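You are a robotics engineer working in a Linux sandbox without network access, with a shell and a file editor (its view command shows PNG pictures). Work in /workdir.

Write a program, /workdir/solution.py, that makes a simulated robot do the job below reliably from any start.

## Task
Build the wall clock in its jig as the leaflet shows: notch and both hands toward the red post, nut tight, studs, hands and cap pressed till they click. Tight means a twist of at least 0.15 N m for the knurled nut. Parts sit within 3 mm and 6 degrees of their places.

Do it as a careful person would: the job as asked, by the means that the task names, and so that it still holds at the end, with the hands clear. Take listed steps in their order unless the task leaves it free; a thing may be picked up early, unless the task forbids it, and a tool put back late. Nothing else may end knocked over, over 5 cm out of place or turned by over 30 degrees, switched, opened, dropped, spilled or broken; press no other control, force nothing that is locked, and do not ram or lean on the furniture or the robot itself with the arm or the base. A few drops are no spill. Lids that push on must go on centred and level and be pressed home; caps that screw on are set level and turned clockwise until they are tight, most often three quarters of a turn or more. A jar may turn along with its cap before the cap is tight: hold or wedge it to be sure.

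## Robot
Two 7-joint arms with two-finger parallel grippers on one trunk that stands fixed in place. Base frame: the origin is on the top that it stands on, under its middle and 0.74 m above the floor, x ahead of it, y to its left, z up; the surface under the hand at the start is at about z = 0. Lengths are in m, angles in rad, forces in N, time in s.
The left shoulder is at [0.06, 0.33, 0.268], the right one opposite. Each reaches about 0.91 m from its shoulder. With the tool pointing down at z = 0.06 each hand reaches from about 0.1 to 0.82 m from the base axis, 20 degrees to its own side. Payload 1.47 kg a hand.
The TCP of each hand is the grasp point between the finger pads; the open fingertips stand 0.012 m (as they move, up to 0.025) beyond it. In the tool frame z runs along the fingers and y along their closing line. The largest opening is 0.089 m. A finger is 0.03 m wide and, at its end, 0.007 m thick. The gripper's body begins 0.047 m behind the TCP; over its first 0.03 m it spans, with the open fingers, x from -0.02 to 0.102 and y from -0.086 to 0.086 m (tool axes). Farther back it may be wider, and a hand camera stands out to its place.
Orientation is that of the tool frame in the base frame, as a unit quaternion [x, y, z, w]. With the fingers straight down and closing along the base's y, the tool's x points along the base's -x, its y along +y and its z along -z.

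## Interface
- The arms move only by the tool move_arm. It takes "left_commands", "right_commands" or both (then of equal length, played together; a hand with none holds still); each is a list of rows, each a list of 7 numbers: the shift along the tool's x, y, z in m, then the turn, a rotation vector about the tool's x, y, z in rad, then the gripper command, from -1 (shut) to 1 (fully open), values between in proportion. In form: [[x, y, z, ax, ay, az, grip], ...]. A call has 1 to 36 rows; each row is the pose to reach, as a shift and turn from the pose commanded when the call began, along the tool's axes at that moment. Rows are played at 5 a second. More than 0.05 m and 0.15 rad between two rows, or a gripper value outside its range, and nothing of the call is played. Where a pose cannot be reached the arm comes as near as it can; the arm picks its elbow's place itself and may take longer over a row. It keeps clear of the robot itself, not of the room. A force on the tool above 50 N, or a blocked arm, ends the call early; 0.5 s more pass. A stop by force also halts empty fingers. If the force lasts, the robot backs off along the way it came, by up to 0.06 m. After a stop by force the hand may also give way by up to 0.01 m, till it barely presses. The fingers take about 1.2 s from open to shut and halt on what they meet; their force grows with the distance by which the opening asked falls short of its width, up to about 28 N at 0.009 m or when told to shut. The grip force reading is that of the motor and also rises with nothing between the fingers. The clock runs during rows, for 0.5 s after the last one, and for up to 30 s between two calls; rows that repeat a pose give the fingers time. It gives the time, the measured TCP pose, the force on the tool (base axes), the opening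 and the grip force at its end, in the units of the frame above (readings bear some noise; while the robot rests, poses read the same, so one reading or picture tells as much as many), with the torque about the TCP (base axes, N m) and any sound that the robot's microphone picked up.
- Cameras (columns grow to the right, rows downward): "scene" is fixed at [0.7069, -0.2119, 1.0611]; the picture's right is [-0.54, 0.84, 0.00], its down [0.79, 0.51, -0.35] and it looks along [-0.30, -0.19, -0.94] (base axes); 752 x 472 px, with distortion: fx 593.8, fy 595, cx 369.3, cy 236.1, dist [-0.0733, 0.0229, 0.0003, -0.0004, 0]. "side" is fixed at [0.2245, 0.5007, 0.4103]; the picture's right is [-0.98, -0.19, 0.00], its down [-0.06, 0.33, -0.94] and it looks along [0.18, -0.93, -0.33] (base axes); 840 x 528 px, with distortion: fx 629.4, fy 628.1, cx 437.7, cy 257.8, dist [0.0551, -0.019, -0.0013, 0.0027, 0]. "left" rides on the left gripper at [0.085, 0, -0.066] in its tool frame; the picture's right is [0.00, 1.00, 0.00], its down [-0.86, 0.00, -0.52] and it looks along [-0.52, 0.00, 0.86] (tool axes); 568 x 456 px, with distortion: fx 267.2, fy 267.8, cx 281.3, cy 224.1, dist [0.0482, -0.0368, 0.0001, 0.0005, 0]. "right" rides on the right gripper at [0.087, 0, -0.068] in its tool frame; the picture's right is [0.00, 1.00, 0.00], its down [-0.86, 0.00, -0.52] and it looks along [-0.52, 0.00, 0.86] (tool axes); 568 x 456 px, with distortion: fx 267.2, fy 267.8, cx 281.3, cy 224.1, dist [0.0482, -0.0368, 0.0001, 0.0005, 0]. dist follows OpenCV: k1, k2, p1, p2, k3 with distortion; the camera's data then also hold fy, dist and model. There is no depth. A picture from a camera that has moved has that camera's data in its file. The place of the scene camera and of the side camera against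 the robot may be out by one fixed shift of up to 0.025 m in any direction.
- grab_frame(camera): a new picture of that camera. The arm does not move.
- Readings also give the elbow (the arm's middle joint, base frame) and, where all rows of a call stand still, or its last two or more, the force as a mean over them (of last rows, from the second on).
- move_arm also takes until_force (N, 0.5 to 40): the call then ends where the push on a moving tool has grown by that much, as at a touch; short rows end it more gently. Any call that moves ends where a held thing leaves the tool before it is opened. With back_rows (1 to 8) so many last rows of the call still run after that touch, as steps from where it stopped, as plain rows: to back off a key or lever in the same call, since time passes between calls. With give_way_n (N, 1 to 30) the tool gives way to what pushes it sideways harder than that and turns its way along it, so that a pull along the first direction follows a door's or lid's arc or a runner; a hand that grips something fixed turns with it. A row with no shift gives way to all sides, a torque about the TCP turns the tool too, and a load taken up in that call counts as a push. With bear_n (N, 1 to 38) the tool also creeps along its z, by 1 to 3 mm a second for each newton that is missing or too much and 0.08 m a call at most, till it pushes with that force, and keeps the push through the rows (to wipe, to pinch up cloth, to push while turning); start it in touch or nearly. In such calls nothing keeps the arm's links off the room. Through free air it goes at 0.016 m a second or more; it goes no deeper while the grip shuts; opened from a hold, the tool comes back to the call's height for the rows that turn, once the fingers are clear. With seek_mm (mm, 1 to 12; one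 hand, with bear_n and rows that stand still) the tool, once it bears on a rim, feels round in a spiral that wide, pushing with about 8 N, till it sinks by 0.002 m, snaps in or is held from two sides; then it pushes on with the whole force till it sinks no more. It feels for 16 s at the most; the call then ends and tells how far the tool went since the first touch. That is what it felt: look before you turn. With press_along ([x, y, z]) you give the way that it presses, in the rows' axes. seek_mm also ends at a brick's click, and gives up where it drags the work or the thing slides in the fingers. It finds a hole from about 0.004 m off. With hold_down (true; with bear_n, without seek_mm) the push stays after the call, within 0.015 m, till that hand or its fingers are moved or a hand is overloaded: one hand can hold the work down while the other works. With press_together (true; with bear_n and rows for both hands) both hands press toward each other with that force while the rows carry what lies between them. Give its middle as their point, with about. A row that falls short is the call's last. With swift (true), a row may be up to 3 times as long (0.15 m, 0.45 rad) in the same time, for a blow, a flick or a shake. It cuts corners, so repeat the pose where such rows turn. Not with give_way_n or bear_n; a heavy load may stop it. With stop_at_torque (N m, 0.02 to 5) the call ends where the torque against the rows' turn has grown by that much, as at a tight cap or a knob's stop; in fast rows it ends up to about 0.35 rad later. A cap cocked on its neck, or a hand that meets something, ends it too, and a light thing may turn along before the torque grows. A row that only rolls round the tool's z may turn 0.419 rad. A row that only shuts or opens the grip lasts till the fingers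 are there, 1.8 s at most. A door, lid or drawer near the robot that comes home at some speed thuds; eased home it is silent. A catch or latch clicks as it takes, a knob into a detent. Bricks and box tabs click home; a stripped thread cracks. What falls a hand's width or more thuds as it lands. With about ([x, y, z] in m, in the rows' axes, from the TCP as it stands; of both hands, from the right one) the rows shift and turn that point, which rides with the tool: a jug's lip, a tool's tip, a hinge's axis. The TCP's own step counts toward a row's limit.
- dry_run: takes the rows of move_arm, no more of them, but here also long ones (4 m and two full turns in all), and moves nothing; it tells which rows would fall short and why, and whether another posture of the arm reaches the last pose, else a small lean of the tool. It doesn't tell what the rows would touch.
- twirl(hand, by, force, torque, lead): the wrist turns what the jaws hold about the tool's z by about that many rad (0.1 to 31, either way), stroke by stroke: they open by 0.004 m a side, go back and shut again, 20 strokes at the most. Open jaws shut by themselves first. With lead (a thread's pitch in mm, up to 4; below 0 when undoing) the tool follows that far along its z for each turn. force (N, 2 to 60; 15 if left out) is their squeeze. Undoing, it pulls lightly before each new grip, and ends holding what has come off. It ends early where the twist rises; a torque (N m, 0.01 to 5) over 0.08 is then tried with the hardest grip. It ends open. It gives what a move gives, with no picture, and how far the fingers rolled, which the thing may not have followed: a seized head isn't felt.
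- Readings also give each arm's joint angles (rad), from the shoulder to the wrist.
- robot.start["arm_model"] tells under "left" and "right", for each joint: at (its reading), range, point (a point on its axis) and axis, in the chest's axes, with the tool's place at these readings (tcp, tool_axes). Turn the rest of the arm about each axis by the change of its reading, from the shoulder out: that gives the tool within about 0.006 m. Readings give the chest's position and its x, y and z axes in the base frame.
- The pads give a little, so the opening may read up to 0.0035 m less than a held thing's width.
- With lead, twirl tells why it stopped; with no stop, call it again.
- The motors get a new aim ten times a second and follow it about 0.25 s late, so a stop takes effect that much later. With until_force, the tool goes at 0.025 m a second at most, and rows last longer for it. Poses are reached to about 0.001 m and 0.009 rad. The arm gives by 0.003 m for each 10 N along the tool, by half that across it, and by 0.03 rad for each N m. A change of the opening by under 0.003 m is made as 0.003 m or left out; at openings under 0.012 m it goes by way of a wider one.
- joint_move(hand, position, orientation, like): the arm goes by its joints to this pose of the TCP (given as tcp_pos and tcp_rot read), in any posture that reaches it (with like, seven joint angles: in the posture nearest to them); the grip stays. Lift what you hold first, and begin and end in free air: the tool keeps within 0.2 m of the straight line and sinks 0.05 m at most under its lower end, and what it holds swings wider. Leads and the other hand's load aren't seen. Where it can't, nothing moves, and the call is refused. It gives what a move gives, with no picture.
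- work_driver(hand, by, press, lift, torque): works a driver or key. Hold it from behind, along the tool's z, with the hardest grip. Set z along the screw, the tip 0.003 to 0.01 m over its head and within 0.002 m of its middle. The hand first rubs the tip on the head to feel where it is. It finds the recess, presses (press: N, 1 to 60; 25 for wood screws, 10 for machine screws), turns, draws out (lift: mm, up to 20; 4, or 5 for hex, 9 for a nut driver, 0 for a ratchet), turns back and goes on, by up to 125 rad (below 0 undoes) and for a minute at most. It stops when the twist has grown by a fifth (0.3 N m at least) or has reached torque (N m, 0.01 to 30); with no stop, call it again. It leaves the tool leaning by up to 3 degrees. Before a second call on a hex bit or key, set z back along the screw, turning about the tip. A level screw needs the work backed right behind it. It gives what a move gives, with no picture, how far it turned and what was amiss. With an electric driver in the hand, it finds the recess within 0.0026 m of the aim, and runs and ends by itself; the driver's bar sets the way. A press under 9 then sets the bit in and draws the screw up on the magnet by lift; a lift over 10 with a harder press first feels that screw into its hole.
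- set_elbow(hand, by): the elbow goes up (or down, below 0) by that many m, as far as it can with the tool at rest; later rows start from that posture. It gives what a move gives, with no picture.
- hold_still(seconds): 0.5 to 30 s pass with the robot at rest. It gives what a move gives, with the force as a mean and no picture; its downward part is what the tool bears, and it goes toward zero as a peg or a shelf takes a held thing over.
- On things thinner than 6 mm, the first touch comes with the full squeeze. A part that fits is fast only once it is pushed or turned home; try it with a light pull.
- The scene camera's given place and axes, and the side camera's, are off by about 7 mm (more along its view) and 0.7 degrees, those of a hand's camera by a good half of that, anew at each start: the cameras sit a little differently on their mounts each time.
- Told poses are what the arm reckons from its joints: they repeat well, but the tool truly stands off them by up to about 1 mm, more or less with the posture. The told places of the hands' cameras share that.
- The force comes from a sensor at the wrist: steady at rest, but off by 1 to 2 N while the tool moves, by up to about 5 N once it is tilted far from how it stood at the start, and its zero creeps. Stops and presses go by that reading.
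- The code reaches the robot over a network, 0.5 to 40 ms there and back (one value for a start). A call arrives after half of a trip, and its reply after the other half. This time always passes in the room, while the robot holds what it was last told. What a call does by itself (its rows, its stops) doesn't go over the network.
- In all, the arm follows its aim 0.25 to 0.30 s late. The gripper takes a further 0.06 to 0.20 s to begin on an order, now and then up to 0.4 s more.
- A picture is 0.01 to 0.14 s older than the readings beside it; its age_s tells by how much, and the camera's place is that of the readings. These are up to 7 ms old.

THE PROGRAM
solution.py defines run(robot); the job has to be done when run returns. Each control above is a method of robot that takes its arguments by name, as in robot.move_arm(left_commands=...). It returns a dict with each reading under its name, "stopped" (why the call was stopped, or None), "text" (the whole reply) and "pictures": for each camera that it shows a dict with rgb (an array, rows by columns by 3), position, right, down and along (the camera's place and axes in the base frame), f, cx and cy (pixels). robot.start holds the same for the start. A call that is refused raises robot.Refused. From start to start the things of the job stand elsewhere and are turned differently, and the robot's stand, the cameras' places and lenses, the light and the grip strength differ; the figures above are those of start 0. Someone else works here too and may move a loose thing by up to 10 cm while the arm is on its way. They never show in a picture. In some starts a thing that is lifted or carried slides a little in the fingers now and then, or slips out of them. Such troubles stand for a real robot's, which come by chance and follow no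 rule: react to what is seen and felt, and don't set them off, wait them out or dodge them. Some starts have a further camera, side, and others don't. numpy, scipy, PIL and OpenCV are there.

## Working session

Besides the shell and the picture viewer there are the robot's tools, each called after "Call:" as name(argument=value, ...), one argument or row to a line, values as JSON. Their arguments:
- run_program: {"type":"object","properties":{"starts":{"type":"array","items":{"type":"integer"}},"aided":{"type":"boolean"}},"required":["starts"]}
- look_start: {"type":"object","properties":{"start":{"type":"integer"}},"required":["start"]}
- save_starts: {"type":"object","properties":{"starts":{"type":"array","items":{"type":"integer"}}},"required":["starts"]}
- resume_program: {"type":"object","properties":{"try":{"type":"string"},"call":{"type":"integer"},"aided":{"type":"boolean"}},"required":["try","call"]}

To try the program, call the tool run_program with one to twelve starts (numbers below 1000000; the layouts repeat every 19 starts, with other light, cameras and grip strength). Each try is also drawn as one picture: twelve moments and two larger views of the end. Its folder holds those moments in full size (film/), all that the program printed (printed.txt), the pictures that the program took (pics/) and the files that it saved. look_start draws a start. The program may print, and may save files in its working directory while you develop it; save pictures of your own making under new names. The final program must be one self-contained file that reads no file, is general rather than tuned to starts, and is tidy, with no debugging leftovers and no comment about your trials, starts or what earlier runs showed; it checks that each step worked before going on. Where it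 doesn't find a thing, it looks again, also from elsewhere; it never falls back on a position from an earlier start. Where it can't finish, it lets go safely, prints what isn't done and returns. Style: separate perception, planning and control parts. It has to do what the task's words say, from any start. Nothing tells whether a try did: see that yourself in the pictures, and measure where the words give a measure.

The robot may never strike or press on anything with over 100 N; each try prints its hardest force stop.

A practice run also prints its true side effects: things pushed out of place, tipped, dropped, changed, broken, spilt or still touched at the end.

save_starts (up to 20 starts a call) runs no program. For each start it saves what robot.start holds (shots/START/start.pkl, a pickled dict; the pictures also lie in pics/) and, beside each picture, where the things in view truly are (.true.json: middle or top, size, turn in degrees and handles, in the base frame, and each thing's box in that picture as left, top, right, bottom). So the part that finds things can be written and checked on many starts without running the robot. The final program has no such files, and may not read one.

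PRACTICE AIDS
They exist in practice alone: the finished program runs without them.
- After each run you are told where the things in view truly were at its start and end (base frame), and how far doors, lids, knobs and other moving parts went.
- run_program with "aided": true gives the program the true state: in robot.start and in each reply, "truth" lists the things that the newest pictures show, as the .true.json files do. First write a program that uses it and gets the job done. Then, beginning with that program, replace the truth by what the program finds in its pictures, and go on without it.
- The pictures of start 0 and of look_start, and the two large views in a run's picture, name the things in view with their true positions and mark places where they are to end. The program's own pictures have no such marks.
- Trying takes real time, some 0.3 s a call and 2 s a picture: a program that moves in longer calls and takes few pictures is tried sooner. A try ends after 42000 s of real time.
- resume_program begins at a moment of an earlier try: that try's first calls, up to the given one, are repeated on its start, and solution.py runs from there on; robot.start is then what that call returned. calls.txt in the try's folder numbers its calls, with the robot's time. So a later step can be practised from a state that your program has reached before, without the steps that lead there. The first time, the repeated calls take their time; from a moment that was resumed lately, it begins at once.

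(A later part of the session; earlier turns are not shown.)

```bash
cd /workdir && cat dev/e10.py dev/e11.py dev/e12.py dev/e13.py | cut -c1-300; cat dev/dv.py dev/truth.py dev/pk.py
```

```text
def last(a): return ' | '.join(l for l in a.reply['text'].split('\n') if not l.startswith(('t:', 'left_', 'right_', 'chest')))[:330]
def go(robot):
    s=Aid2.resume(robot,'/workdir/runs/012_start0/state_face_over.pk'); a=s.arm; s.n=60; held=s.held
    T=s.jig@flat_pose(0,0,0,0.096)@inverse(held); a.move(shifted(T,.005*Z),stride=0.005); a.settle(T,0.004*Z,about=held[:3,3]); a.touch(-0.027*Z,1.5,0.001)
    a.set_opening(0.014); a.shift(-0.035*a.aim[:3,2],stride=0.005); a.shift(0.08*Z); s.scene(); s.tell('poured clock face')
    s.solids=[x for x in s.solids if x is not s.face_solid]+[Column(s.face[:3,3],.045,0,.04),Column(s.jig[:3,3],.1,.066,.072)]
    held=s.pick(BRASS,s.slot(BRASS),0,[0,np.pi],0.003); assert a.opening>0.015
    T=s.above(held,0.115,rad([0,90,180,270])); s.view('over'); where=lambda:mm(place(inverse(s.jig),place(a.pose,held[:3,3])))
    a.settle(shifted(T,-0.026*Z),0.005*Z); a.touch(-0.02*Z,3,0.002); log('   --> z',where())
    if where()[2]>80: a.play([a.aim]*3,bear_n=5,seek_mm=2); log(last(a),where())
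    a.set_opening(0.026); a.shift(0.06*Z); s.view('after'); s.tell('brass washer'); a.wait(.5); s.save('brass_done')
    p=np.array(s.T['knurled nut'][0]['centre'])
    for k in range(2):
        s.go([vpose(p,0.16,z,rad(70)) for z in rad(np.arange(0,360,30))],margin=0.008); s.view('nut'); s.scene(); p=np.array([t for t in s.truth if t['name']=='knurled nut'][0]['centre']); log(p)
    held=s.pick(NUT,flat_pose(*p[:2],0,0.0),0,rad(np.arange(0,360,30)),-0.002)
    T=s.above(held,0.115,rad(np.arange(0,360,30))); s.view('over'); a.settle(shifted(T,-0.026*Z),0.005*Z); a.touch(-0.02*Z,3,0.001); log('   --> z',where()); s.view('nut_on'); s.tell('knurled nut'); a.wait(.5); s.held=held; s.save('nut_on')
    for k in range(3):
        a.call('twirl',None,hand=s.side,by=31,lead=1.0,torque=0.2); log(last(a),where(),{k:v for k,v in a.reply.items() if not k.startswith(('left','right','chest')) and k not in ('text','pictures','truth')}); s.view('twirl'); s.tell('knurled nut')
        if a.reply['stopped']: break
    a.wait(.5); s.save('nut_tight'); a.set_opening(0); a.wait(.5); log(a.reading('wrist_torque'),a.reading('grip_force'))
    for k in range(3):
        y0=yaw_of(a.pose); a.play(a.line(a.aim@make_pose(turn=0.3*Z),swing=0.015),stop_at_torque=0.2 if k==0 else 0.05); log(np.degrees(yaw_of(a.pose)-y0),a.reading('wrist_torque'),last(a)); a.wait(.5); log(a.reading('wrist_torque')); s.view('twirl'); s.tell('knurled nut'); s.tell('clock movement');
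    a.set_opening(0.035); a.shift(0.07*Z); a.wait(.5); s.save('nut_done')
def level_hand(position,yaw,pitch=0.0):
    """fingers level, pointing away from side yaw, camera up"""
    return hand_down(position,yaw+np.pi,-np.pi/2+pitch)
def get_stud(s,c):
    a=s.arm; a.set_opening(0.03); vs=[]; used=None; azs=rad(np.arange(0,360,30))
    for k in range(2):
        A=[z for z in azs if used is None or 1.0<abs(wrap(z-used))<2.2]
        i=s.go([vpose(c,0.14,z,rad(62)) for z in A],margin=0.008); used=A[i]; vs.append(s.view('stud'))
    P,mis=locate_body(vs,STUD_BODY,c,0.0007,jig_solids(s.jig)); ax=P[:3,2]; y=np.arctan2(ax[1],ax[0]); log('stud',mm(P[:3,3]),np.degrees(y),ax[2],mis)
    a.set_opening(0.022); G=hand_down(P[:3,3]*[1,1,0]+heading(y)*0.0165+0.026*Z,y)
    s.go([[shifted(G,0.03*Z),shifted(G,0.004*Z)]],margin=0.001); a.settle(shifted(G,.014*Z),0.005*Z); a.touch(-0.018*Z,2.5,0.002); log('tip z',mm(a.pose[2,3]-.0252))
    a.set_opening(0); a.wait(.5); held=inverse(a.pose)@P; log('held',mm(held[:3,3]),held[:3,2],mm(a.opening)); assert a.opening>0.009
    a.shift(0.04*Z); s.view('held'); return held
def go(robot):
    s=Aid2.resume(robot,'/workdir/runs/015_start0/state_nut_done.pk'); a=s.arm; s.n=100
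    s.go([vpose(s.jig[:3,3]+.07*Z,0.2,az,rad(80)) for az in rad(np.arange(0,360,45))],margin=0.01); v=s.view('dial')
    D,sup=fit_outline([v],face_outline(),s.jig@make_pose(0.072*Z),reach=4); log('dial',mm(place(inverse(s.jig),D[:3,3])),np.degrees(turn_of(inverse(s.jig)@D)),sup); s.dial=D
    studs=[np.array(t['centre']) for t in s.T['hour stud']]; log(studs)
    c=min(studs,key=lambda p:np.linalg.norm(p-(.52,-.254,0)))+(.002,.002,0); held=get_stud(s,c)
    held=make_pose((held[0,3],0,0.0192),np.array([[0,0,1],[0,1,0],[-1,0,0.]]))
    opts=[(k,d) for k in range(4) for d in rad(np.arange(-70,71,14))]
    put=lambda k,d,h,D=D,back=0: shifted(level_hand(place(D,STUD_HOLES[k])+h*Z,yaw_of(D)+k*np.pi/2+d)@make_pose(-held[:3,3]),back*heading(yaw_of(D)+k*np.pi/2+d))
    r=a.planner.postures([[put(*o,0.02,back=0.03),put(*o,0.02),put(*o,0.003)] for o in opts],gripper_balls(0.012),s.solids,a.posture,0.002)
    log([(o[0],round(np.degrees(o[1])),round(x[0],2)) for o,x in zip(opts,r) if x[0]<3])
    i=s.go([[put(*o,0.02,back=0.03),put(*o,0.02),put(*o,0.003)] for o in opts],margin=0.002); k,d=opts[i]; v=s.view('aim'); s.tell('hour stud')
    D2,sup=fit_outline([v],face_outline(),D,reach=4,spreads=(.002,.002,.002,.003,.003,.005)); log('dial2',mm(place(inverse(D),D2[:3,3])),np.degrees(turn_of(inverse(D)@D2)),sup,k,np.degrees(d))
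    T=put(k,d,0.009,D2); a.move(shifted(T,0.008*Z)); a.wait(.5); s.held,s.Tp,s.D2,s.k=held,T,D2,k; s.save('stud_over')
    where=lambda:mm(place(inverse(D2),place(a.pose,held[:3,3]))-STUD_HOLES[k])
    for dx,dy in ((0,0),(.0012,0),(-.0012,0),(0,.0012),(0,-.0012),(0,0)):
        a.settle(shifted(T,D2[:3,:3]@[dx,dy,0]),0.004*Z,about=held[:3,3]); a.touch(-0.011*Z,2.5,0.001); log('OFFSET',dx,dy,where(),last(a)[-60:])
        if s.n<107 or dx or dy: s.view('in'); a.shift(0.008*Z,stride=.004)
    s.view('in'); s.tell('hour stud'); a.set_opening(0.02); s.view('rel'); s.tell('hour stud'); a.shift(0.04*Z); s.view('after'); s.tell('hour stud'); a.wait(.5); s.save('stud_set')
def ramp(s,steps,name):
    a=s.arm
    for f in steps:
        a.play([a.aim]*5,bear_n=f); log('PRESS',name,f,'z',mm(a.pose[2,3]),'F',a.force,last(a))
def go(robot):
    s=Aid2.resume(robot,'/workdir/runs/016_start0/state_stud_set.pk'); a=s.arm; s.n=100; J=yaw_of(s.jig)
    s.solids.append(Column(s.jig[:2,3],0.1,0.06,0.072))
    a.shift(0.05*Z)
    s.go([vpose(s.jig[:3,3]+.07*Z,0.2,az,rad(80)) for az in rad(np.arange(0,360,45))],margin=0.01); v=s.view('dial')
    D,sup=fit_outline([v],face_outline(),s.dial,reach=4); log('dial',mm(place(inverse(s.jig),D[:3,3])),np.degrees(turn_of(inverse(s.jig)@D)),sup)
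    a.set_opening(0.024); yaws=rad(np.arange(0,360,30))
    g=lambda k,y,h: hand_down(place(D,STUD_HOLES[k])+(h+0.0252)*Z,y)
    i=s.go([[g(2,y,0.03),g(2,y,0.004),g(0,y,0.03)] for y in yaws],margin=0.001); y=yaws[i]; s.view('pre')
    a.settle(g(2,y,0.014),0.005*Z); a.move(g(2,y,0.003),stride=.002,until_force=3); a.set_opening(0); log('grip',mm(a.opening)); a.shift(0.03*Z,stride=.005); s.view('held'); s.tell('hour stud')
    a.move(g(0,y,0.035)); s.view('aim'); a.settle(g(0,y,0.012),0.005*Z); a.touch(-0.012*Z,2.5,0.001); log('IN',mm(a.pose[:3,3]-g(0,y,0.003)[:3,3])); s.view('in'); s.tell('hour stud'); s.save('stud_in')
    ramp(s,(4,8,12,16,20,25,30),'stud'); s.view('pressed'); s.tell('hour stud'); s.tell('poured clock face')
    a.set_opening(0.024); a.shift(0.03*Z); s.view('after'); s.tell('hour stud'); s.tell('poured clock face')
    # hands
    for part in (HOUR,MINUTE):
        a.shift(0.05*Z)
        held=s.pick(part,s.slot(part),0.0,[0,np.pi],-0.001)
        log('opening',mm(a.opening)); a.shift(0.08*Z)
        T=s.above(held,0.112,[0]); v=s.view('over')
        D2,sup=fit_outline([v],face_outline(),D,reach=4,spreads=(.002,.002,.001,.003,.003,.005)); log('dial2',mm(place(inverse(D),D2[:3,3])),sup)
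        a.settle(shifted(T,-0.004*Z),0.005*Z,about=held[:3,3]); a.touch(-0.03*Z,2.5,0.001); log('STOP',part.name,mm(place(inverse(s.jig),place(a.pose,held[:3,3])))); s.view('in'); s.tell('short hour hand'); s.tell('long minute hand'); s.save(part.name[:4]+'_in')
        ramp(s,(4,8,12,16,20,25,30),part.name); log('AT',mm(place(inverse(s.jig),place(a.pose,held[:3,3])))); s.view('pressed'); s.tell('short hour hand'); s.tell('long minute hand')
        a.set_opening(0.024); a.shift(0.04*Z); s.view('after'); s.tell('short hour hand'); s.tell('long minute hand')
    s.save('hands_done')
    c=np.array(s.T['white cap'][0]['centre']); vs=[]; used=None; azs=rad(np.arange(0,360,30)); a.shift(0.05*Z)
    for k in range(2):
        A=[z for z in azs if used is None or 1.0<abs(wrap(z-used))<2.2]
        i=s.go([vpose(c,0.14,z,rad(62)) for z in A],margin=0.008); used=A[i]; vs.append(s.view('cap')); s.tell('white cap')
    c=np.array([t for t in s.truth if t['name']=='white cap'][0]['centre']); P=make_pose(c*[1,1,0])
    g=lambda y,h: hand_down(c*[1,1,0]+(h+0.0252)*Z,y)
    i=s.go([[g(y,0.03),g(y,0.003)] for y in yaws],margin=0.001); y=yaws[i]; s.view('pre'); a.move(g(y,0.003),stride=.002,until_force=3); a.set_opening(0); log('grip',mm(a.opening))
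    held=inverse(a.pose)@P; held[1,3]=0; a.shift(0.04*Z); s.view('held'); a.shift(0.08*Z)
    T=s.above(held,0.112,yaws); s.view('over'); a.settle(shifted(T,-0.004*Z),0.005*Z,about=held[:3,3]); a.touch(-0.015*Z,2.5,0.001); log('STOP cap',mm(place(inverse(s.jig),place(a.pose,held[:3,3])))); s.view('in'); s.tell('white cap'); s.save('cap_in')
    ramp(s,(4,8,12,16,20,25,30),'cap'); s.view('pressed'); s.tell('white cap'); a.set_opening(0.024); a.shift(0.04*Z); s.view('after'); s.tell('white cap')
def top_press(s,point,top,opening,yaws,name):
    a=s.arm; a.set_opening(opening); tip=fingertip(opening); g=lambda y,h: hand_down(point*[1,1,0]+(top+tip+h)*Z,y)
    if yaws is None: y=yaw_of(a.aim); a.move(g(y,0.012))
    else: i=s.go([[g(y,0.02),g(y,0.003)] for y in yaws],margin=0.001); y=yaws[i]; a.move(g(y,0.008))
    a.touch(-0.016*Z,2.0,0.001); z0=a.pose[2,3]-tip; r=a.press(36,0.008); a.shift(0.004*Z); a.touch(-0.01*Z,2.0,0.001); log('PRESSED',name,r,mm(z0),mm(a.pose[2,3]-tip)); a.shift(0.04*Z); s.view('after')
def go(robot):
    s=Aid2.resume(robot,'/workdir/runs/016_start0/state_stud_set.pk'); a=s.arm; s.n=100; J=yaw_of(s.jig); D=s.dial; yaws=rad(np.arange(0,360,30))
    s.solids.append(Column(s.jig[:2,3],0.1,0.06,0.072))
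    a.shift(0.05*Z)
    top_press(s,place(D,STUD_HOLES[2]),0.083,0,yaws,'stud'); s.tell('hour stud'); s.tell('poured clock face'); s.save('stud_done')
    for part in (HOUR,MINUTE):
        a.shift(0.05*Z)
        held=s.pick(part,s.slot(part),0.0,[0,np.pi],-0.001)
        log('opening',mm(a.opening),a.posture); a.shift(0.08*Z); log(a.posture)
        T=s.above(held,0.112,[0]); v=s.view('over')
        D2,sup=fit_outline([v],face_outline(),D,reach=4,spreads=(.002,.002,.001,.003,.003,.005)); log('dial2',mm(place(inverse(D),D2[:3,3])),sup)
        a.settle(shifted(T,-0.004*Z),0.005*Z,about=held[:3,3]); a.touch(-0.03*Z,2.5,0.001); log('STOP',part.name,mm(place(inverse(s.jig),place(a.pose,held[:3,3])))); s.view('in'); s.tell('short hour hand'); s.tell('long minute hand'); s.save(part.name[:4]+'_in')
        a.set_opening(0.022); a.shift(0.025*Z); s.view('rel'); s.tell('short hour hand'); s.tell('long minute hand')
        top_press(s,s.jig[:3,3],part.seat+0.008,0.0065,None,part.name); s.tell('short hour hand'); s.tell('long minute hand')
    s.save('hands_done')
    c=np.array(s.T['white cap'][0]['centre']); vs=[]; used=None; azs=rad(np.arange(0,360,30)); a.shift(0.05*Z); a.set_opening(0.024)
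    for k in range(2):
        A=[z for z in azs if used is None or 1.0<abs(wrap(z-used))<2.2]
        i=s.go([vpose(c,0.14,z,rad(62)) for z in A],margin=0.008); used=A[i]; vs.append(s.view('cap')); s.tell('white cap'); log(a.posture)
    c=np.array([t for t in s.truth if t['name']=='white cap'][0]['centre']); P=make_pose(c*[1,1,0])
    g=lambda y,h: hand_down(c*[1,1,0]+(h+0.0252)*Z,y)
    i=s.go([[g(y,0.03),g(y,0.003)] for y in yaws],margin=0.001); y=yaws[i]; s.view('pre'); a.move(g(y,0.003),stride=.002,until_force=3); a.set_opening(0); log('grip',mm(a.opening),a.posture)
    held=inverse(a.pose)@P; held[1,3]=0; a.shift(0.04*Z); s.view('held'); a.shift(0.08*Z)
    T=s.above(held,0.112,yaws); s.view('over'); a.settle(shifted(T,-0.004*Z),0.005*Z,about=held[:3,3]); a.touch(-0.015*Z,2.5,0.001); log('STOP cap',mm(place(inverse(s.jig),place(a.pose,held[:3,3])))); s.view('in'); s.tell('white cap'); s.save('cap_in')
    a.set_opening(0.022); a.shift(0.025*Z); s.view('rel'); s.tell('white cap')
    top_press(s,s.jig[:3,3],0.113,0,None,'cap'); s.tell('white cap')
import sys, glob; sys.path.insert(0,'/workdir/dev')
import sol; from sol import *; import truth as tr
sol.log=log=lambda *a: None
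def load(f,mount=np.eye(4)):
    d=pickle.load(open(f,'rb')); v=View(d['pic'],mount,d.get('tool'),d.get('w',0.089)); v.d=d; v.name=f.split('/')[-1][:-4]; return v
def views(run,pat,mount=np.eye(4)): return [load(f,mount) for f in sorted(glob.glob(f'/workdir/runs/{run}/*_{pat}.pkl'))]
def tjig(s):
    o,a=tr.jig(s); return flat_pose(o[0],o[1],a)
def draw(e,pose,camera=None,sc=3,pad=15,maxs=560):
    px=e.view.project(place(pose,e.points),camera); lo=np.maximum(px.min(0)-pad,0).astype(int); hi=np.minimum(px.max(0)+pad,e.view.size).astype(int)
    sc=min(sc,maxs/(hi-lo).max())
    im=(255*(e.view.image[lo[1]:hi[1],lo[0]:hi[0],::-1]/255)**0.75).astype(np.uint8); im=cv2.resize(im,None,fx=sc,fy=sc,interpolation=cv2.INTER_CUBIC)
    er=e.errors(pose,camera)
    for p,x,w in zip(px,er,e.weights):
        cv2.circle(im,tuple((((p-lo+.5)*sc-.5)*8).astype(int).tolist()),8,(0,255,0) if abs(x)<.8 and w>.2 else (255,0,255),-1,cv2.LINE_AA,3)
    return im
def mont(ims,cols,out='m'):
    h=max(i.shape[0] for i in ims); w=max(i.shape[1] for i in ims)
    ims=[cv2.copyMakeBorder(i,0,h-i.shape[0],0,w-i.shape[1],cv2.BORDER_CONSTANT) for i in ims]
    while len(ims)%cols: ims.append(np.zeros_like(ims[0]))
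    cv2.imwrite('/workdir/view/'+out+'.png',np.vstack([np.hstack(ims[i:i+cols]) for i in range(0,len(ims),cols)]))
def rect(v,T,xr,yr,res,grid=0.01,gain=1.0):
    xs=np.arange(xr[0],xr[1],res); ys=np.arange(yr[1],yr[0],-res)
    P=place(T,np.stack([*np.meshgrid(xs,ys),np.zeros((len(ys),len(xs)))],-1))
    im=np.mean([cv2.remap(w.image[:,:,::-1].copy(),w.project(P).astype(np.float32),None,cv2.INTER_CUBIC) for w in (v if isinstance(v,list) else [v])],0)
    im=(255*np.clip(im/255.*gain,0,1)**0.7).astype(np.uint8); ov=im.copy()
    for g in np.arange(np.ceil(xr[0]/grid),xr[1]/grid):
        c=int(round((g*grid-xr[0])/res)); cv2.line(ov,(c,0),(c,len(ys)),(255,255,0),1)
        if g%2==0: [cv2.putText(i,'%d'%round(g*grid*1e3),(c+1,10),0,0.35,(0,0,255),1) for i in (im,ov)]
    for g in np.arange(np.ceil(yr[0]/grid),yr[1]/grid):
        c=int(round((yr[1]-g*grid)/res)); cv2.line(ov,(0,c),(len(xs),c),(255,255,0),1)
        if g%2==0: [cv2.putText(i,'%d'%round(g*grid*1e3),(0,c-1),0,0.35,(0,0,255),1) for i in (im,ov)]
    return cv2.addWeighted(im,0.8,ov,0.2,0)
def dims(items,make,d0,prior=0.001,slop=None,rounds=(3,2,1.5),solids=lambda p:[]):
    """items: list of (views,pose); make(d)->outline; fits d and one pose for each item"""
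    keys=list(d0); d=dict(d0); poses=[p for v,p in items]; slop=np.array(slop or [.001,.001,.001,.002,.002,.02])
    for reach in rounds:
        o=make(d); sets=[]
        for k,(vs,_) in enumerate(items):
            for v in vs:
                e=Edges(v,o,poses[k],solids(poses[k]))
                if len(e.points)<8: continue
                eye=place(inverse(poses[k]),v.eye); P,_=o.seen_from(eye); seen=v.sees(place(poses[k],P),solids(poses[k])); e.search(poses[k],reach)
                D=[]
                for key in keys:
                    P2,_=make({**d,key:d[key]+1e-8}).seen_from(eye)
                    if len(P2)!=len(P): P2,_=make({**d,key:d[key]-1e-8}).seen_from(eye); P2=2*P-P2
                    D.append((P2-P)[seen]/1e-8)
                sets.append((k,e,e.points.copy(),np.array(D)))
        n=len(keys); off=np.array([d[k]-d0[k] for k in keys])
        def res(x):
            r=[]
            for k,e,P,D in sets:
                e.points=P+np.tensordot(x[:n]*prior,D,1); q=x[n+6*k:n+6*k+6]*slop; r.append(e.errors(poses[k]@make_pose(q[:3],q[3:]))*np.sqrt(e.weights)/0.3)
            return np.concatenate(r+[x[:n]+off/prior,x[n:]])
        s=least_squares(res,np.zeros(n+6*len(items)),loss='cauchy',f_scale=reach/1.5,max_nfev=12); res(s.x)
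        for i,k in enumerate(keys): d[k]+=s.x[i]*prior
        for k in range(len(items)): q=s.x[n+6*k:n+6*k+6]*slop; poses[k]=poses[k]@make_pose(q[:3],q[3:])
    print({k:round(v*1e3,2) for k,v in d.items()},'support',np.round([e.support(poses[k]) for k,e,_,_ in sets],2))
    return d,poses,[(e,poses[k]) for k,e,_,_ in sets]
def load3(name,mount=np.eye(4)):
    d=pickle.load(open('/workdir/runs/003_start0/%s.pkl'%name,'rb')); R=np.array(d['R']); R=R if R.ndim==2 else Rotation.from_quat(R).as_matrix()
    v=View(d['pic'],mount,make_pose(d['p'],R),d['w']); v.d=d; v.name=name; return v
def dims2(items,make,d0,prior=0.002,slop=(.003,.003,1e-6,1e-6,1e-6,.02),vs_slop=0.0002,rounds=(3,2,1.5),solids=lambda p:[],fit_mount=True):
    """items: list of (views,pose); fits d, one pose and one mount for each item"""
    keys=list(d0); d=dict(d0); poses=[p for v,p in items]; slop=np.array(slop); n=len(keys)
    for reach in rounds:
        o=make(d); sets=[]
        for k,(vs,_) in enumerate(items):
            for v in vs:
                e=Edges(v,o,poses[k],solids(poses[k]))
                if len(e.points)<8: continue
                eye=place(inverse(poses[k]),v.eye); P,_=o.seen_from(eye); seen=v.sees(place(poses[k],P),solids(poses[k])); e.search(poses[k],reach)
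                D=[]
                for key in keys:
                    P2,_=make({**d,key:d[key]+1e-8}).seen_from(eye)
                    if len(P2)!=len(P): P2,_=make({**d,key:d[key]-1e-8}).seen_from(eye); P2=2*P-P2
                    D.append((P2-P)[seen]/1e-8)
                sets.append((k,e,e.points.copy(),np.array(D)))
        off=np.array([d[k]-d0[k] for k in keys]); m0=n+6*len(items); v0=m0+6*len(items); ms=np.array([.005]*3+[.01]*3)*(1 if fit_mount else 1e-6)
        def cam(x,i):
            k,e=sets[i][:2]; m=x[m0+6*k:m0+6*k+6]*ms
            return shifted(e.view.pose@make_pose(m[:3],m[3:]),x[v0+3*i:v0+3*i+3]*vs_slop)
        def res(x):
            r=[]
            for i,(k,e,P,D) in enumerate(sets):
                e.points=P+np.tensordot(x[:n]*prior,D,1); q=x[n+6*k:n+6*k+6]*slop; r.append(e.errors(poses[k]@make_pose(q[:3],q[3:]),cam(x,i))*np.sqrt(e.weights)/0.4)
            return np.concatenate(r+[x[:n]+off/prior,x[n:]])
        s=least_squares(res,np.zeros(v0+3*len(sets)),loss='cauchy',f_scale=reach/1.5,max_nfev=10); res(s.x)
        for i,k in enumerate(keys): d[k]+=s.x[i]*prior
        cams=[cam(s.x,i) for i in range(len(sets))]
        for k in range(len(items)):
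            q=s.x[n+6*k:n+6*k+6]*slop; poses[k]=poses[k]@make_pose(q[:3],q[3:]); m=s.x[m0+6*k:m0+6*k+6]*ms
            for v in items[k][0]: v.pose=v.pose@make_pose(m[:3],m[3:])
    print({k:round(float(v*1e3),2) for k,v in d.items()},'\nsupport',np.round([e.support(poses[k],c) for (k,e,_,_),c in zip(sets,cams)],2))
    print('view slop',mm(s.x[v0:].reshape(-1,3)*vs_slop).tolist())
    for k,(vs,_) in enumerate(items):
        m=inverse(vs[0].told)@vs[0].pose; print('mount',mm(m[:3,3]),np.degrees(turn_of(m)),'pose',mm(poses[k][:3,3]),np.degrees(yaw_of(poses[k])))
    return d,poses,[(e,poses[k],c) for (k,e,_,_),c in zip(sets,cams)]
def drawp(p,body,pose,sc=5,text=''):
    lo=p.pixels.min(0).astype(int); hi=p.pixels.max(0).astype(int)+1; sh=np.full((*(hi-lo)[::-1],3),60,np.uint8); q=(p.pixels-lo).astype(int)
    sh[q[:,1],q[:,0]]=np.c_[p.share*255,p.share*255,np.where(p.weights<1,255,p.share*255)]
    im=(255*(p.view.image[lo[1]:hi[1],lo[0]:hi[0],::-1]/255)**0.7).astype(np.uint8); out=[]; sc=190/max(hi-lo)
    for i in (im,sh):
        i=cv2.resize(i,None,fx=sc,fy=sc,interpolation=cv2.INTER_LINEAR)
        for piece in body.pieces:
            h=cv2.convexHull(p.view.project(place(pose,body.rings(piece))).astype('f'))[:,0]; cv2.polylines(i,[(((h-lo+.5)*sc-.5)*8).astype(np.int32)],True,(0,255,0) if len(out)==0 else (255,100,0),1,cv2.LINE_AA,3)
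        out.append(i)
    out=np.hstack(out); cv2.putText(out,text,(2,12),0,0.4,(0,255,255),1); return out
import json, glob, pickle, numpy as np
def truth(s):
    th={}
    for f in sorted(glob.glob(f'/workdir/shots/{s%19}/pics/*.true.json')):
        for t in json.load(open(f))['things']: th[(t['name'],tuple(t['centre']))]=t
    T={}
    for k in sorted(th): T.setdefault(k[0],[]).append(th[k])
    if 'clock movement' not in T: T['clock movement']=[{'centre':[0.428,0.463,0.075],'yaw':-135}]
    return T
def jig(s):
    m=truth(s)['clock movement'][0]; return np.array([*m['centre'][:2],0]),np.radians(m['yaw']+90)
import sys, pickle, cv2, numpy as np
# pk.py out cols scale [crop=x0,y0,x1,y1] files.pkl
a=sys.argv[1:]; out,cols,sc=a[0],int(a[1]),float(a[2]); a=a[3:]; crop=None
if a[0].startswith('crop='): crop=[int(x) for x in a[0][5:].split(',')]; a=a[1:]
ims=[]
for f in a:
    im=pickle.load(open(f,'rb'))['pic']['rgb'][:,:,::-1].copy() if f.endswith('pkl') else cv2.imread(f)
    if crop: im=im[crop[1]:crop[3],crop[0]:crop[2]]
    im=(255*(im/255.)**0.75).astype(np.uint8)
    im=cv2.resize(im,None,fx=sc,fy=sc,interpolation=cv2.INTER_CUBIC if sc>1 else cv2.INTER_AREA)
    cv2.putText(im,f.split('/')[-1][:-4],(2,12),0,0.45,(0,255,0),1); ims.append(im)
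h=max(i.shape[0] for i in ims); w=max(i.shape[1] for i in ims)
ims=[cv2.copyMakeBorder(i,0,h-i.shape[0],0,w-i.shape[1],cv2.BORDER_CONSTANT) for i in ims]
while len(ims)%cols: ims.append(np.zeros_like(ims[0]))
cv2.imwrite('/workdir/view/'+out+'.png',np.vstack([np.hstack(ims[i:i+cols]) for i in range(0,len(ims),cols)]))
```

```bash
cd /workdir && cat dev/aid2.py | cut -c1-260; cat dev/t15.py | cut -c1-220; tail -50 runs/018_start0/log.txt | cut -c1-220; cat runs/022_start1/log.txt | cut -c1-200 | head -60
```

```text
import os
rad=np.radians
class Aid2(Aid):
    def view(s,name='v'):
        a=s.arm; a.wait(0.5); _LOG['calls']+=1; r=s.robot.grab_frame(camera=s.side); s.truth=r.get('truth')
        pickle.dump({'pic':dict(r['pictures'][s.side]),'tool':a.pose,'w':a.opening,'truth':r.get('truth'),'q':a.posture,'mount':s.mount},open('%02d_%s.pkl'%(s.n,name),'wb')); s.n+=1
        return View(r['pictures'][s.side],s.mount,a.pose,a.opening)
    def scene(s,name='scene',cam='scene'):
        _LOG['calls']+=1; r=s.robot.grab_frame(camera=cam); s.truth=r.get('truth'); a=s.arm
        pickle.dump({'pic':dict(r['pictures'][cam]),'truth':r.get('truth'),'tool_':a.pose},open('%02d_%s.pkl'%(s.n,name),'wb')); s.n+=1
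        return View(r['pictures'][cam])
    def tell(s,name):
        for t in s.truth or []:
            if t['name']==name: log('TRUTH',name,mm(place(inverse(s.tjig),t['centre'])),'yaw',round(t['yaw']-np.degrees(yaw_of(s.tjig))),'tilt',t['tilt'],t['foot_top_z'])
    def setup(s):
        s.mount=np.eye(4); s.tjig=s.jig.copy(); s.park(); J=yaw_of(s.jig); vs=[]
        for k in range(4):
            c=[vpose(place(s.jig,(0.01,0,0.05)),0.2,J+k*np.pi/2+d,rad(el)) for d in (0.3,0,0.6) for el in (60,72)]
            if s.go(c,margin=0.01,bias=np.arange(6)*0.3) is not None: vs.append(s.view('jig'))
        s.mount,s.jig,sup=calibrate(vs,s.jig); log('calib',mm(s.mount[:3,3]),np.degrees(turn_of(s.mount)),mm(s.jig[:3,3]),sup)
        vs=[]
        for el in (85,60):
            if s.go([vpose(s.face[:3,3],0.2,az,rad(el)) for az in rad(np.arange(0,360,45))],margin=0.01) is not None: vs.append(s.view('face'))
        s.face,sup=fit_outline(vs,face_outline(),s.face,reach=6); log('face',mm(s.face[:3,3]),sup)
        b=s.T['parts board'][0]; s.board=flat_pose(*b['centre'][:2],np.radians(b['yaw']+90)); B=yaw_of(s.board); vs=[]
        for v in (0.06,-0.06):
            if s.go([vpose(place(s.board,(0.01,v,0.02)),0.17,B+d,rad(78)) for d in rad([0,90,180,270])],margin=0.01) is not None: vs.append(s.view('board'))
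        s.board,sup=fit_outline(vs,board_outline(),s.board,reach=6); log('board',mm(s.board[:3,3]),sup)
    def save(s,name):
        d={k:v for k,v in s.__dict__.items() if k not in ('robot','arm','far','solids','face_solid')}
        d['solids']=[(type(x).__name__,x.__dict__,x is s.face_solid) if not isinstance(x,Many) else ('Balls',{'rows':[[*b.centre,b.radius] for b in x.items]},False) for x in s.solids]; d['aim']=s.arm.aim; d['grip']=s.arm.grip; d['calls']=_LOG['calls']; d['star
        pickle.dump(d,open('state_%s.pk'%name,'wb')); log('SAVED',name,'at call',_LOG['calls']); print('saved',name,_LOG['calls'])
    @classmethod
    def resume(cls,robot,path):
        d=pickle.load(open(path,'rb')); s=cls.__new__(cls); s.__dict__.update(d); s.robot=robot; s.start0=d['start']
        for k in ('arm_model',): robot.start.setdefault(k,d['start'][k])
        for k,v in d['start'].items(): robot.start.setdefault(k,v)
        s.solids=[]; s.face_solid=None
        for n,f,isface in d['solids']:
            s.solids.append(globals()[n](**f))
            if isface: s.face_solid=s.solids[-1]
        s.arm=Arm(robot,s.side); s.arm.aim=d['aim']; s.arm.grip=d['grip']; _LOG['calls']=d['calls']; return s
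    def slot(s,part): return s.board@flat_pose(*part.slot,RIDGE_TOP)
    def pick(s,part,guess,offset,yaws,below,close=0,extra=0.012):
        """grips with the finger middle at offset (part frame), fingertips `below` its underside; returns part pose in tool"""
        a=s.arm; w=2*part.radius; a.set_opening(w+extra); tip=fingertip(w)
        g=lambda P,y,h=0: hand_down(place(P,(offset,0,tip-below+h)),yaw_of(P)+y)
        i=s.go([[g(guess,y,0.05),g(guess,y,0.012)] for y in yaws],margin=0.0005); y=yaws[i]
        a.shift(-0.05*heading(yaw_of(guess)+y)); vs=[s.view('pre')]
        a.move(g(guess,y,0.02)); vs.append(s.view('pre'))
        P,sup=fit_outline(vs,part_outline(part),guess,reach=5,spreads=(.002,.002,.001,1e-4,1e-4,.03 if part.blade else 1e-4)); log('fit',part.name,mm(place(inverse(guess),P[:3,3])),sup)
        T=g(P,y); a.move(shifted(T,0.005*Z)); a.move(T,stride=0.002,until_force=4)
        a.set_opening(close); a.wait(0.5); held=inverse(a.pose)@P; log('held',mm(held[:3,3])); held[1,3]=0
        a.shift(0.03*Z); v=s.view('held')
        H,sup=fit_outline([v],part_outline(part),a.pose@held,reach=3,spreads=(.002,.002,.001,.01,.01,.03 if part.blade else 1e-4),margin=0.0); H=inverse(a.pose)@H
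        log('inhand',mm(H[:3,3]),np.degrees(turn_of(inverse(held)@H)),sup)
        return held
    def above(s,held,z,yaws):
        c=[s.jig@flat_pose(0,0,y,z)@inverse(held) for y in yaws]
        i=s.go([[T,shifted(T,-0.004*Z)] for T in c],margin=0.002); return c[i]
def run(robot):
    _watch(900)
    try: go(robot)
    except BaseException: log(traceback.format_exc()); print('EXC')
def pinch(face,phi,pitch,side,depth=0.016,skew=0.0):
    """tool pose pinching the rim of face (top frame) at azimuth phi"""
    out=heading(phi); z=-heading(phi+skew); y=side*Z; rim=out*FACE_RADIUS-FACE_THICKNESS/2*Z
    return face@turned(make_pose(rim+z*(depth-0.025),np.array([np.cross(y,z),y,z]).T),rim,pitch*np.cross(out,Z))
def tipped(face,phi,angle):
    out=heading(phi); return face@turned(np.eye(4),-out*STAND_RADIUS-FACE_THICKNESS*Z,angle*np.cross(out,Z))
def last(a): return ' | '.join(l for l in a.reply['text'].split('\n') if not l.startswith(('t:', 'left_', 'right_', 'chest')) and 'joints allow' not in l)[:330]
from dv import *
M=pickle.load(open('cal.pkl','rb')); K=pickle.load(open('things.pkl','rb'))
def setup(run):
    m,jig=M[run]; s=int(run.split('start')[1]); vs=views(run,'survey',m)+views(run,'jig',m)[:4]
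    b=Bench(jig); b.board=K[run]['board']; b.leaflet=K[run]['leaf']; b.face=K[run]['face']; b.stand=b.face[:2,3]
    solids=b.room()[1:4]+b.things()+[Column(np.array([.06,y]),.075,0,.3) for y in (-.33,.33)]
    solids+=[x for p in BOARD_PARTS for x in part_solids(p,b.board@flat_pose(*p.slot,RIDGE_TOP))]
    T=tr.truth(s); L=[(k,t) for k in ('hour stud','knurled nut','white cap') for t in T.get(k,[])]
    return s,vs,b,solids,L
if __name__=='__main__':
  for run in K:
    s,vs,b,solids,L=setup(run); t0=time.time()
    cell=.002; xs,ys=(np.arange(a,c,cell) for a,c in zip(b.AREA_LOW,b.AREA_HIGH))
    grid=place(b.jig,np.stack(np.meshgrid(xs,ys,[0.],indexing='ij'),-1)[:,:,0]); grid[...,2]=b.level(grid,0.02)+.006
    sp=[(a,True,p) for a,p in find_spots(vs,grid,brass_cue,solids)]+[(a,False,p) for a,p in find_spots(vs,grid+.005*Z,cap_cue,solids)]; out=[]; hit=set()
    for st,br,p in sp:
        d=[np.linalg.norm(p[:2]-t['centre'][:2]) for k,t in L]; i=np.argmin(d)
        if d[i]<.012 and br==(L[i][0]!='white cap'): out.append('%s:%.2f(%.0f)'%(L[i][0][-4:],st,d[i]*1e3)); hit.add(i)
        else:
            q=place(inverse(b.board),p); onb=abs(q[0])<.085 and abs(q[1])<.13
            out.append('%s%.2f%s'%('B' if br else 'W',st,'b' if onb else str(mm(place(inverse(b.jig),p)[:2]).astype(int).tolist()).replace(' ','')))
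    print(s,len(L),'missed',[(L[i][0],mm(place(inverse(b.jig),L[i][1]['centre']))) for i in range(len(L)) if i not in hit],' '.join(out),'%.1fs'%(time.time()-t0))
[420 614 92]   press [ 0.1 -0.1  7.5] [-0.35  0.05 -0.2 ] False 
[421 615 95]     move_arm  p [ 463.8 -427.3  119. ] OFF [ 1.77  2.84 -7.43] 0.014 F [ 1.5 -0.3 10.8] w 6.1 
[421 615 95]   press [ 1.8 -0.5 10.2] [-0.75  0.15 -0.2 ] False 
[422 616 99]     move_arm  p [ 463.8 -427.3  118.8] OFF [ 2.07  3.32 -9.34] 0.014 F [ 0.   0.1 14.4] w 6.1 
[422 616 99]   press [ 0.3 -0.1 13.8] [-0.75  0.15 -0.4 ] False 
[423 618 102]     move_arm  p [ 464.1 -427.2  118. ] OFF [  3.01   4.57 -11.04] 0.017 F [ 1.   0.2 17.4] w 6.5 heard: snap
[423 618 102]   press [ 1.3  0.  16.8] [-0.45  0.25 -1.2 ] True ['stopped', 'text', 't', 'chest position', 'chest axes', 'heard', 'truth', 'pictures']
[424 619 105]     move_arm  p [ 464.2 -427.4  118.5]  F [-0.1  0.3  0.2] w 6.1 
[425 620 105]     move_arm  p [ 463.9 -427.2  122.9]  F [-0.1  0.4  0.1] w 6.1 
[426 622 108]     move_arm {'until_force': 2.0} p [ 464.5 -427.4  118.1] OFF [-0.01 -0.07 -4.9 ] 0.004 F [-0.4  0.2  0.7] w 6.1 stopped in row 8 (right hand): the force on the tool changed by as much as was asked; the co
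[426 622 108] PRESSED hour hand True 94.31 93.21
[427 622 110]     move_arm  p [ 464.3 -427.2  157.9]  F [-0.1  0.   0.2] w 6.1 
[428 624 110]     hold_still {'seconds': 0.5} p [ 464.4 -427.3  157.7]  F [0.  0.  0.2] w 6.1 
[429 624 111] TRUTH short hour hand [16.97  0.   89.  ] yaw 271 tilt 0 [0.085, 0.093]
[429 624 111] TRUTH long minute hand [  22.63 -335.17   26.  ] yaw 180 tilt 0 [0.022, 0.029]
[430 624 112]     move_arm  p [ 464.4 -427.4  208.1]  F [ 0.2 -0.1  0.1] w 6.1 
[431 626 113]     move_arm  p [ 464.8 -427.6  208.2]  F [ 0.   0.2 -0.1] w 25.8 
[432 628 114]     joint_move  p [ 565.1 -387.6  266.1]  F [-0.3  0.3  0.5] w 25.8 
[433 630 115]     joint_move  p [ 491.2 -179.1  204.6]  F [0.8 0.1 0.3] w 25.8 
[434 631 117]     joint_move  p [ 228.9 -224.7   98.3]  F [-0.3  0.1  0.1] w 25.8 
[435 632 118]     move_arm  p [ 193.4 -189.7   98.6]  F [-0.3  0.4  0.1] w 25.8 
[436 633 118]     hold_still {'seconds': 0.5} p [ 193.9 -189.8   98.7]  F [0.  0.1 0.3] w 25.8 
[438 634 120]     move_arm  p [ 229.5 -224.3   68.9]  F [-0.1  0.4  0.4] w 25.8 
[439 635 120]     hold_still {'seconds': 0.5} p [ 229.2 -224.3   68.9]  F [-0.1  0.3  0.5] w 25.8 
[440 635 121] fit minute hand [0.07 1.   0.24] 0.9512987012987013
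[441 636 122]     move_arm  p [ 228.8 -224.8   54. ]  F [-0.1  0.2  0.3] w 25.8 
[442 637 122]     move_arm {'until_force': 4} p [ 228.8 -224.8   48.9]  F [-0.2  0.2  0.4] w 25.8 
[443 639 124]     move_arm  p [ 228.8 -224.8   48.9]  F [-0.2  0.3  0.3] w 14.1 
[444 640 125]     hold_still {'seconds': 0.5} p [ 228.8 -224.9   48.9]  F [0.  0.1 0.3] w 14.1 
[444 640 125] held [ 0.32  0.27 26.01]
[445 640 126]     move_arm  p [ 229.  -225.    78.7]  F [-0.2  0.1  0.2] w 14.1 
[446 641 127]     hold_still {'seconds': 0.5} p [ 229.  -225.    78.7]  F [0.  0.  0.3] w 14.1 
[447 641 127] inhand [ 0.17  0.01 26.33] [0.0382 0.3605 0.4056] 0.8707482993197279
[447 641 127] opening 14.1 [-0.726 -0.328  1.072  2.698 -2.662 -0.661 -2.426]
[448 642 129]     move_arm  p [ 228.7 -225.   159.2]  F [-0.6  0.3  0. ] w 14.1 
[448 642 129] [-0.583 -0.557  0.815  2.608 -2.663 -0.99  -2.484]
[449 644 131]     joint_move  p [ 472.4 -152.5  249.7]  F [0.3 0.5 0.3] w 14.1 
[450 644 131] refused it found no way there; nothing moved [-0.3546 -0.2178  0.2737  2.4523 -0.8867  0.2154 -1.5101]
[450 644 131] NO WAY
[450 644 131] Traceback (most recent call last):
  File "solution.py", line 1163, in run
    try: go(robot)
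         ~~^^^^^^^
  File "solution.py", line 1187, in go
    T=s.above(held,0.112,[0]); v=s.view('over')
  File "solution.py", line 1161, in above
    i=s.go([[T,shifted(T,-0.004*Z)] for T in c],margin=0.002); return c[i]
                                                                      ~^^^
TypeError: list indices must be integers or slices, not NoneType

[0 0 1] jig 1.0595091553547284 [ 0.49 -0.39] -130.0
[1 3 3]     joint_move  p [409.9 276.  417.8]  F [-0.1 -0.2 -0.1] w 88.9 
[2 5 4]     joint_move  p [250.8 489.9 419.6]  F [ 0.   0.  -0.4] w 88.9 
[3 6 5]     move_arm  p [ 417.1 -486.8  288.5]  F [-0.1  0.1  0.3] w 30.0 
[4 8 6]     joint_move  p [ 526.9 -431.1  180.1]  F [ 0.  -0.1  0.1] w 30.0 
[5 9 7]     hold_still {'seconds': 0.5} p [ 526.9 -431.1  180. ]  F [0.  0.  0.1] w 30.0 
[7 11 9]     joint_move  p [ 466.8 -346.3  176. ]  F [0.  0.3 0.5] w 30.0 
[8 12 9]     hold_still {'seconds': 0.5} p [ 466.8 -346.3  176. ]  F [-0.1  0.   0.1] w 30.0 
[10 15 11]     joint_move  p [ 494.1 -387.9  179.4]  F [-0.1  0.2  0.1] w 30.0 
[11 16 12]     hold_still {'seconds': 0.5} p [ 494.2 -388.   179.3]  F [ 0.  -0.1  0.1] w 30.0 
[13 18 14]     joint_move  p [ 520.5 -373.9  175.8]  F [ 0.1  0.  -0.1] w 30.0 
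[14 20 14]     hold_still {'seconds': 0.5} p [ 520.5 -373.8  175.8]  F [ 0.  -0.2  0.1] w 30.0 
[15 20 15] calib [ 1.26 -1.08  3.98] [ 0.2192 -1.411   6.5643] [ 485.31 -373.      0.  ] -149.37685998785406 0.12724249636764598 4
[16 24 17]     joint_move  p [ 520.8 -399.5  179.6]  F [-0.1  0.   0. ] w 30.0 
[17 25 18]     hold_still {'seconds': 0.5} p [ 520.8 -399.6  179.6]  F [ 0.1  0.2 -0.2] w 30.0 
[19 29 20]     joint_move  p [ 520.4 -412.   179.8]  F [ 0.1 -0.1 -0.1] w 30.0 
[20 30 21]     hold_still {'seconds': 0.5} p [ 520.3 -411.9  179.8]  F [ 0.1 -0.1  0.2] w 30.0 
[22 35 24]     joint_move  p [ 506.2 -374.7  179.5]  F [ 0.1 -0.1  0.1] w 30.0 
[23 36 25]     hold_still {'seconds': 0.5} p [ 506.3 -374.6  179.5]  F [ 0.1 -0.1  0.1] w 30.0 
[24 36 26] calib [ 5.45 -0.15 10.47] [-0.1832 -0.2288  0.4309] [ 498.63 -392.32    0.  ] -135.21846076122654 0.8967125646762154 3
[25 40 29]     joint_move  p [ 454.4 -166.5  197.4]  F [0.2 0.  0. ] w 30.0 
[26 43 31]     joint_move  p [312.9 -15.2 215.6]  F [ 0.1 -0.1  0.1] w 30.0 
[27 44 31]     hold_still {'seconds': 0.5} p [313.3 -15.4 215.9]  F [ 0.3 -0.2  0.1] w 30.0 
[28 44 32] survey 0.255929203539823 0.30796460176991153 0.45309734513274336
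[29 46 33]     joint_move  p [ 565.  -192.5  232.3]  F [ 0.5 -0.1  0.4] w 30.0 
[30 48 34]     joint_move  p [ 656.1 -543.   215.6]  F [ 0.3 -0.2 -0.1] w 30.0 
[31 49 35]     hold_still {'seconds': 0.5} p [ 656.1 -542.9  215.5]  F [0.2 0.  0.2] w 30.0 
[32 49 35] survey 0.16601769911504424 0.17168141592920355 0.5150442477876106
[33 51 36]     joint_move  p [ 750.8 -362.7  383.4]  F [ 0.4 -0.1  0.4] w 30.0 
[34 53 37]     joint_move  p [543.8 -24.8 374.9] OFF [ 1.43 -0.77 -0.39] 0.003 F [-0.1  1.5  1.7] w 30.0 
[35 54 38]     joint_move  p [ 213.8 -114.4  215.9]  F [ 0.6 -0.3  0. ] w 30.0 
[36 55 39]     hold_still {'seconds': 0.5} p [ 213.9 -114.1  216. ]  F [0.2 0.1 0. ] w 30.0 
[37 55 39] survey 0.1624778761061947 0.09911504424778761 0.36283185840707965
[38 57 40]     joint_move  p [544.5 -32.8 375.8]  F [0.  0.6 0.7] w 30.0 
[39 59 41]     joint_move  p [ 741.3 -389.   383.7]  F [-0.2 -0.3  0.9] w 30.0 
[40 61 43]     joint_move  p [ 644.1 -562.3  215.4]  F [0.5 0.  0.3] w 30.0 
[41 62 43]     hold_still {'seconds': 0.5} p [ 644.5 -562.5  215.7]  F [ 0.3 -0.1  0.1] w 30.0 
[42 62 44] survey 0.06053097345132743 0.06902654867256637 0.3168141592920354
[43 65 45]     joint_move  p [ 416.7 -301.   215.8]  F [ 0.3 -0.1  0. ] w 30.0 
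[44 66 46]     hold_still {'seconds': 0.5} p [ 416.7 -300.9  215.7]  F [ 0.3 -0.2  0.1] w 30.0 
[45 66 47] survey 0.05628318584070797 0.049557522123893805 0.24424778761061947
[46 68 48]     joint_move  p [ 619.8 -348.3  267.3]  F [0.1 0.4 0.1] w 30.0 
[47 69 49]     joint_move  p [ 755.1 -444.2  215.6]  F [-0.2  0.  -0.5] w 30.0 
[48 70 49]     hold_still {'seconds': 0.5} p [ 755.4 -444.2  215.3]  F [-0.1 -0.1  0. ] w 30.0 
[49 70 50] survey 0.035398230088495575 0.035398230088495575 0.20530973451327433
[50 73 51]     joint_move  p [ 609.7 -124.8  236.7]  F [-0.2  0.   0.1] w 30.0 
[51 76 53]     joint_move  p [324.5   4.7 216. ]  F [0.1 0.  0. ] w 30.0 
[52 77 53]     hold_still {'seconds': 0.5} p [325.2   4.5 215.7]  F [0.2 0.2 0. ] w 30.0 
[53 77 54] survey 0.03575221238938053 0.01592920353982301 0.184070796460177
[53 77 54] done 10
```

```bash
cd /workdir && grep -n -i -E "twirl|torque|TRUTH knurled|--> z" runs/015_start0/log.txt | cut -c1-520 | tail -32; echo; grep -E "OFFSET|held|stud |dial|tip z" runs/016_start0/log.txt | cut -c1-260 | head -30
```

```text
32:[217 252 43]    --> z [-0.23  0.31 75.41]
70:[256 289 78]    --> z [ 0.06 -0.21 78.29]
72:[258 290 80] TRUTH knurled nut [-0.71  0.71 82.  ] yaw 149 tilt 0 [0.078, 0.087]
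75:[260 357 172]     twirl {'by': 31, 'lead': 1.0, 'torque': 0.2} p [ 464.7 -427.5  101.9]  F [-0.3  0.3  0.1] w 38.0 fingers rolled: 20.944 | strokes: 7
78:[262 358 173] TRUTH knurled nut [ 0.  0. 80.] yaw 29 tilt 0 [0.075, 0.084]
79:[263 419 276]     twirl {'by': 31, 'lead': 1.0, 'torque': 0.2} p [ 463.9 -427.6  102. ]  F [-0.3  0.3 -0.2] w 38.0 fingers rolled: 15.708 | strokes: 6
82:[265 420 277] TRUTH knurled nut [ 0.  0. 78.] yaw 210 tilt 0 [0.073, 0.082]
83:[266 444 312]     twirl {'by': 31, 'lead': 1.0, 'torque': 0.2} p [ 463.9 -427.3  101.7]  F [-0.1 -0.1  0. ] w 37.6 fingers rolled: 1.484 | strokes: 3 | stopped: the twist at the wrist rose to the torque asked for
84:[266 444 312] fingers rolled: 1.484 | strokes: 3 | stopped: the twist at the wrist rose to the torque asked for [ 0.4  -0.37 74.39] {'stopped': 'the twist at the wrist rose to the torque asked for', 't': 444.1, 'fingers rolled': 1.484, 'strokes': 3}
86:[268 445 313] TRUTH knurled nut [ 0.  0. 78.] yaw 123 tilt 0 [0.073, 0.082]
92:[272 450 320]     move_arm {'stop_at_torque': 0.2} p [ 464.  -427.4  101.7] OFF [ 0.06 -0.13  0.  ] 0.280 F [-0.3  0.2  0.2] w 24.7 stopped in row 3 (right hand): the torque grew by the amount asked; the commanded pose is now the measured one
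93:[272 450 320] -1.134010836289638 [-0.02 -0.08  0.03] right joints allow a turn about the tool's z of: [1.571, -4.363] | stopped in row 3 (right hand): the torque grew by the amount asked; the commanded pose is now the measured one
97:[275 452 324] TRUTH knurled nut [ 0.  0. 78.] yaw 123 tilt 0 [0.073, 0.082]
100:[276 453 326]     move_arm {'stop_at_torque': 0.05} p [ 464.  -427.2  101.7] OFF [-0.19  0.07 -0.  ] 0.290 F [-0.2  0.2  0.1] w 24.7 stopped in row 3 (right hand): the torque grew by the amount asked; the commanded pose is now the measured one
101:[276 453 326] -0.6482342204745487 [-0.03 -0.06  0.04] right joints allow a turn about the tool's z of: [1.571, -4.363] | stopped in row 3 (right hand): the torque grew by the amount asked; the commanded pose is now the measured one
105:[279 455 331] TRUTH knurled nut [ 0.  0. 78.] yaw 122 tilt 0 [0.073, 0.082]
108:[280 456 332]     move_arm {'stop_at_torque': 0.05} p [ 464.  -427.2  101.7] OFF [0. 0. 0.] 0.297 F [0.  0.4 0. ] w 24.7 stopped in row 2 (right hand): the torque grew by the amount asked; the commanded pose is now the measured one
109:[280 456 332] -0.16202368383069324 [-0.06 -0.03  0.03] right joints allow a turn about the tool's z of: [1.571, -4.363] | stopped in row 2 (right hand): the torque grew by the amount asked; the commanded pose is now the measured one
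113:[283 458 337] TRUTH knurled nut [ 0.  0. 78.] yaw 123 tilt 0 [0.073, 0.082]

[289 463 340] dial [-0.14  0.41 72.26] [ 0.0135 -0.0039  0.0174] 0.87
[296 471 347] stud [ 520.21 -251.14    6.22] 7.410976132124765 -0.05143659908059634 0.035942680521221244
[302 480 352] tip z 0.8
[304 482 354] held [-16.44  -0.32  19.71] [0.9988 0.0009 0.0497] 11.8
[313 492 367] TRUTH hour stud [-191.63 -256.68    6.  ] yaw 18 tilt 92 [0.0, 0.012]
[313 492 367] TRUTH hour stud [ 86.27 -96.17   6.  ] yaw 286 tilt 92 [0.0, 0.012]
[313 492 367] TRUTH hour stud [-107.48  -12.73   94.  ] yaw 198 tilt 2 [0.086, 0.102]
[313 492 367] TRUTH hour stud [ 129.4  -161.93    6.  ] yaw 84 tilt 92 [0.0, 0.012]
[313 492 367] dial2 [ 0.45 -0.93  0.21] [-0.028   0.097   0.0312] 0.9121621621621622 2 28.0
[318 500 376] OFFSET 0 0 [-0.25 -0.18  0.16] ose now lies on the row's line, as far along as the tool got
[324 507 388] OFFSET 0.0012 0 [ 0.17 -0.46  2.16] ose now lies on the row's line, as far along as the tool got
[333 517 402] OFFSET -0.0012 0 [-1.31 -0.25 -0.14] ose now lies on the row's line, as far along as the tool got
[339 525 415] OFFSET 0 0.0012 [-0.52  0.95  0.06] ose now lies on the row's line, as far along as the tool got
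[347 534 428] OFFSET 0 -0.0012 [ 0.24 -0.82  3.16] ose now lies on the row's line, as far along as the tool got
[357 546 444] OFFSET 0 0 [-0.25 -0.32 -0.04] ose now lies on the row's line, as far along as the tool got
[359 547 447] TRUTH hour stud [-191.63 -256.68    6.  ] yaw 18 tilt 92 [0.0, 0.012]
[359 547 447] TRUTH hour stud [ 86.27 -96.17   6.  ] yaw 286 tilt 92 [0.0, 0.012]
[359 547 447] TRUTH hour stud [-80.61   0.    75.  ] yaw 198 tilt 2 [0.067, 0.083]
[359 547 447] TRUTH hour stud [ 129.4  -161.93    6.  ] yaw 84 tilt 92 [0.0, 0.012]
[362 549 450] TRUTH hour stud [-191.63 -256.68    6.  ] yaw 18 tilt 92 [0.0, 0.012]
[362 549 450] TRUTH hour stud [ 86.27 -96.17   6.  ] yaw 286 tilt 92 [0.0, 0.012]
[362 549 450] TRUTH hour stud [-80.61   0.    75.  ] yaw 198 tilt 0 [0.067, 0.083]
[362 549 450] TRUTH hour stud [ 129.4  -161.93    6.  ] yaw 84 tilt 92 [0.0, 0.012]
[365 551 452] TRUTH hour stud [-191.63 -256.68    6.  ] yaw 18 tilt 92 [0.0, 0.012]
[365 551 452] TRUTH hour stud [ 86.27 -96.17   6.  ] yaw 286 tilt 92 [0.0, 0.012]
[365 551 452] TRUTH hour stud [-80.61   0.    75.  ] yaw 198 tilt 0 [0.067, 0.083]
[365 551 452] TRUTH hour stud [ 129.4  -161.93    6.  ] yaw 84 tilt 92 [0.0, 0.012]
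```

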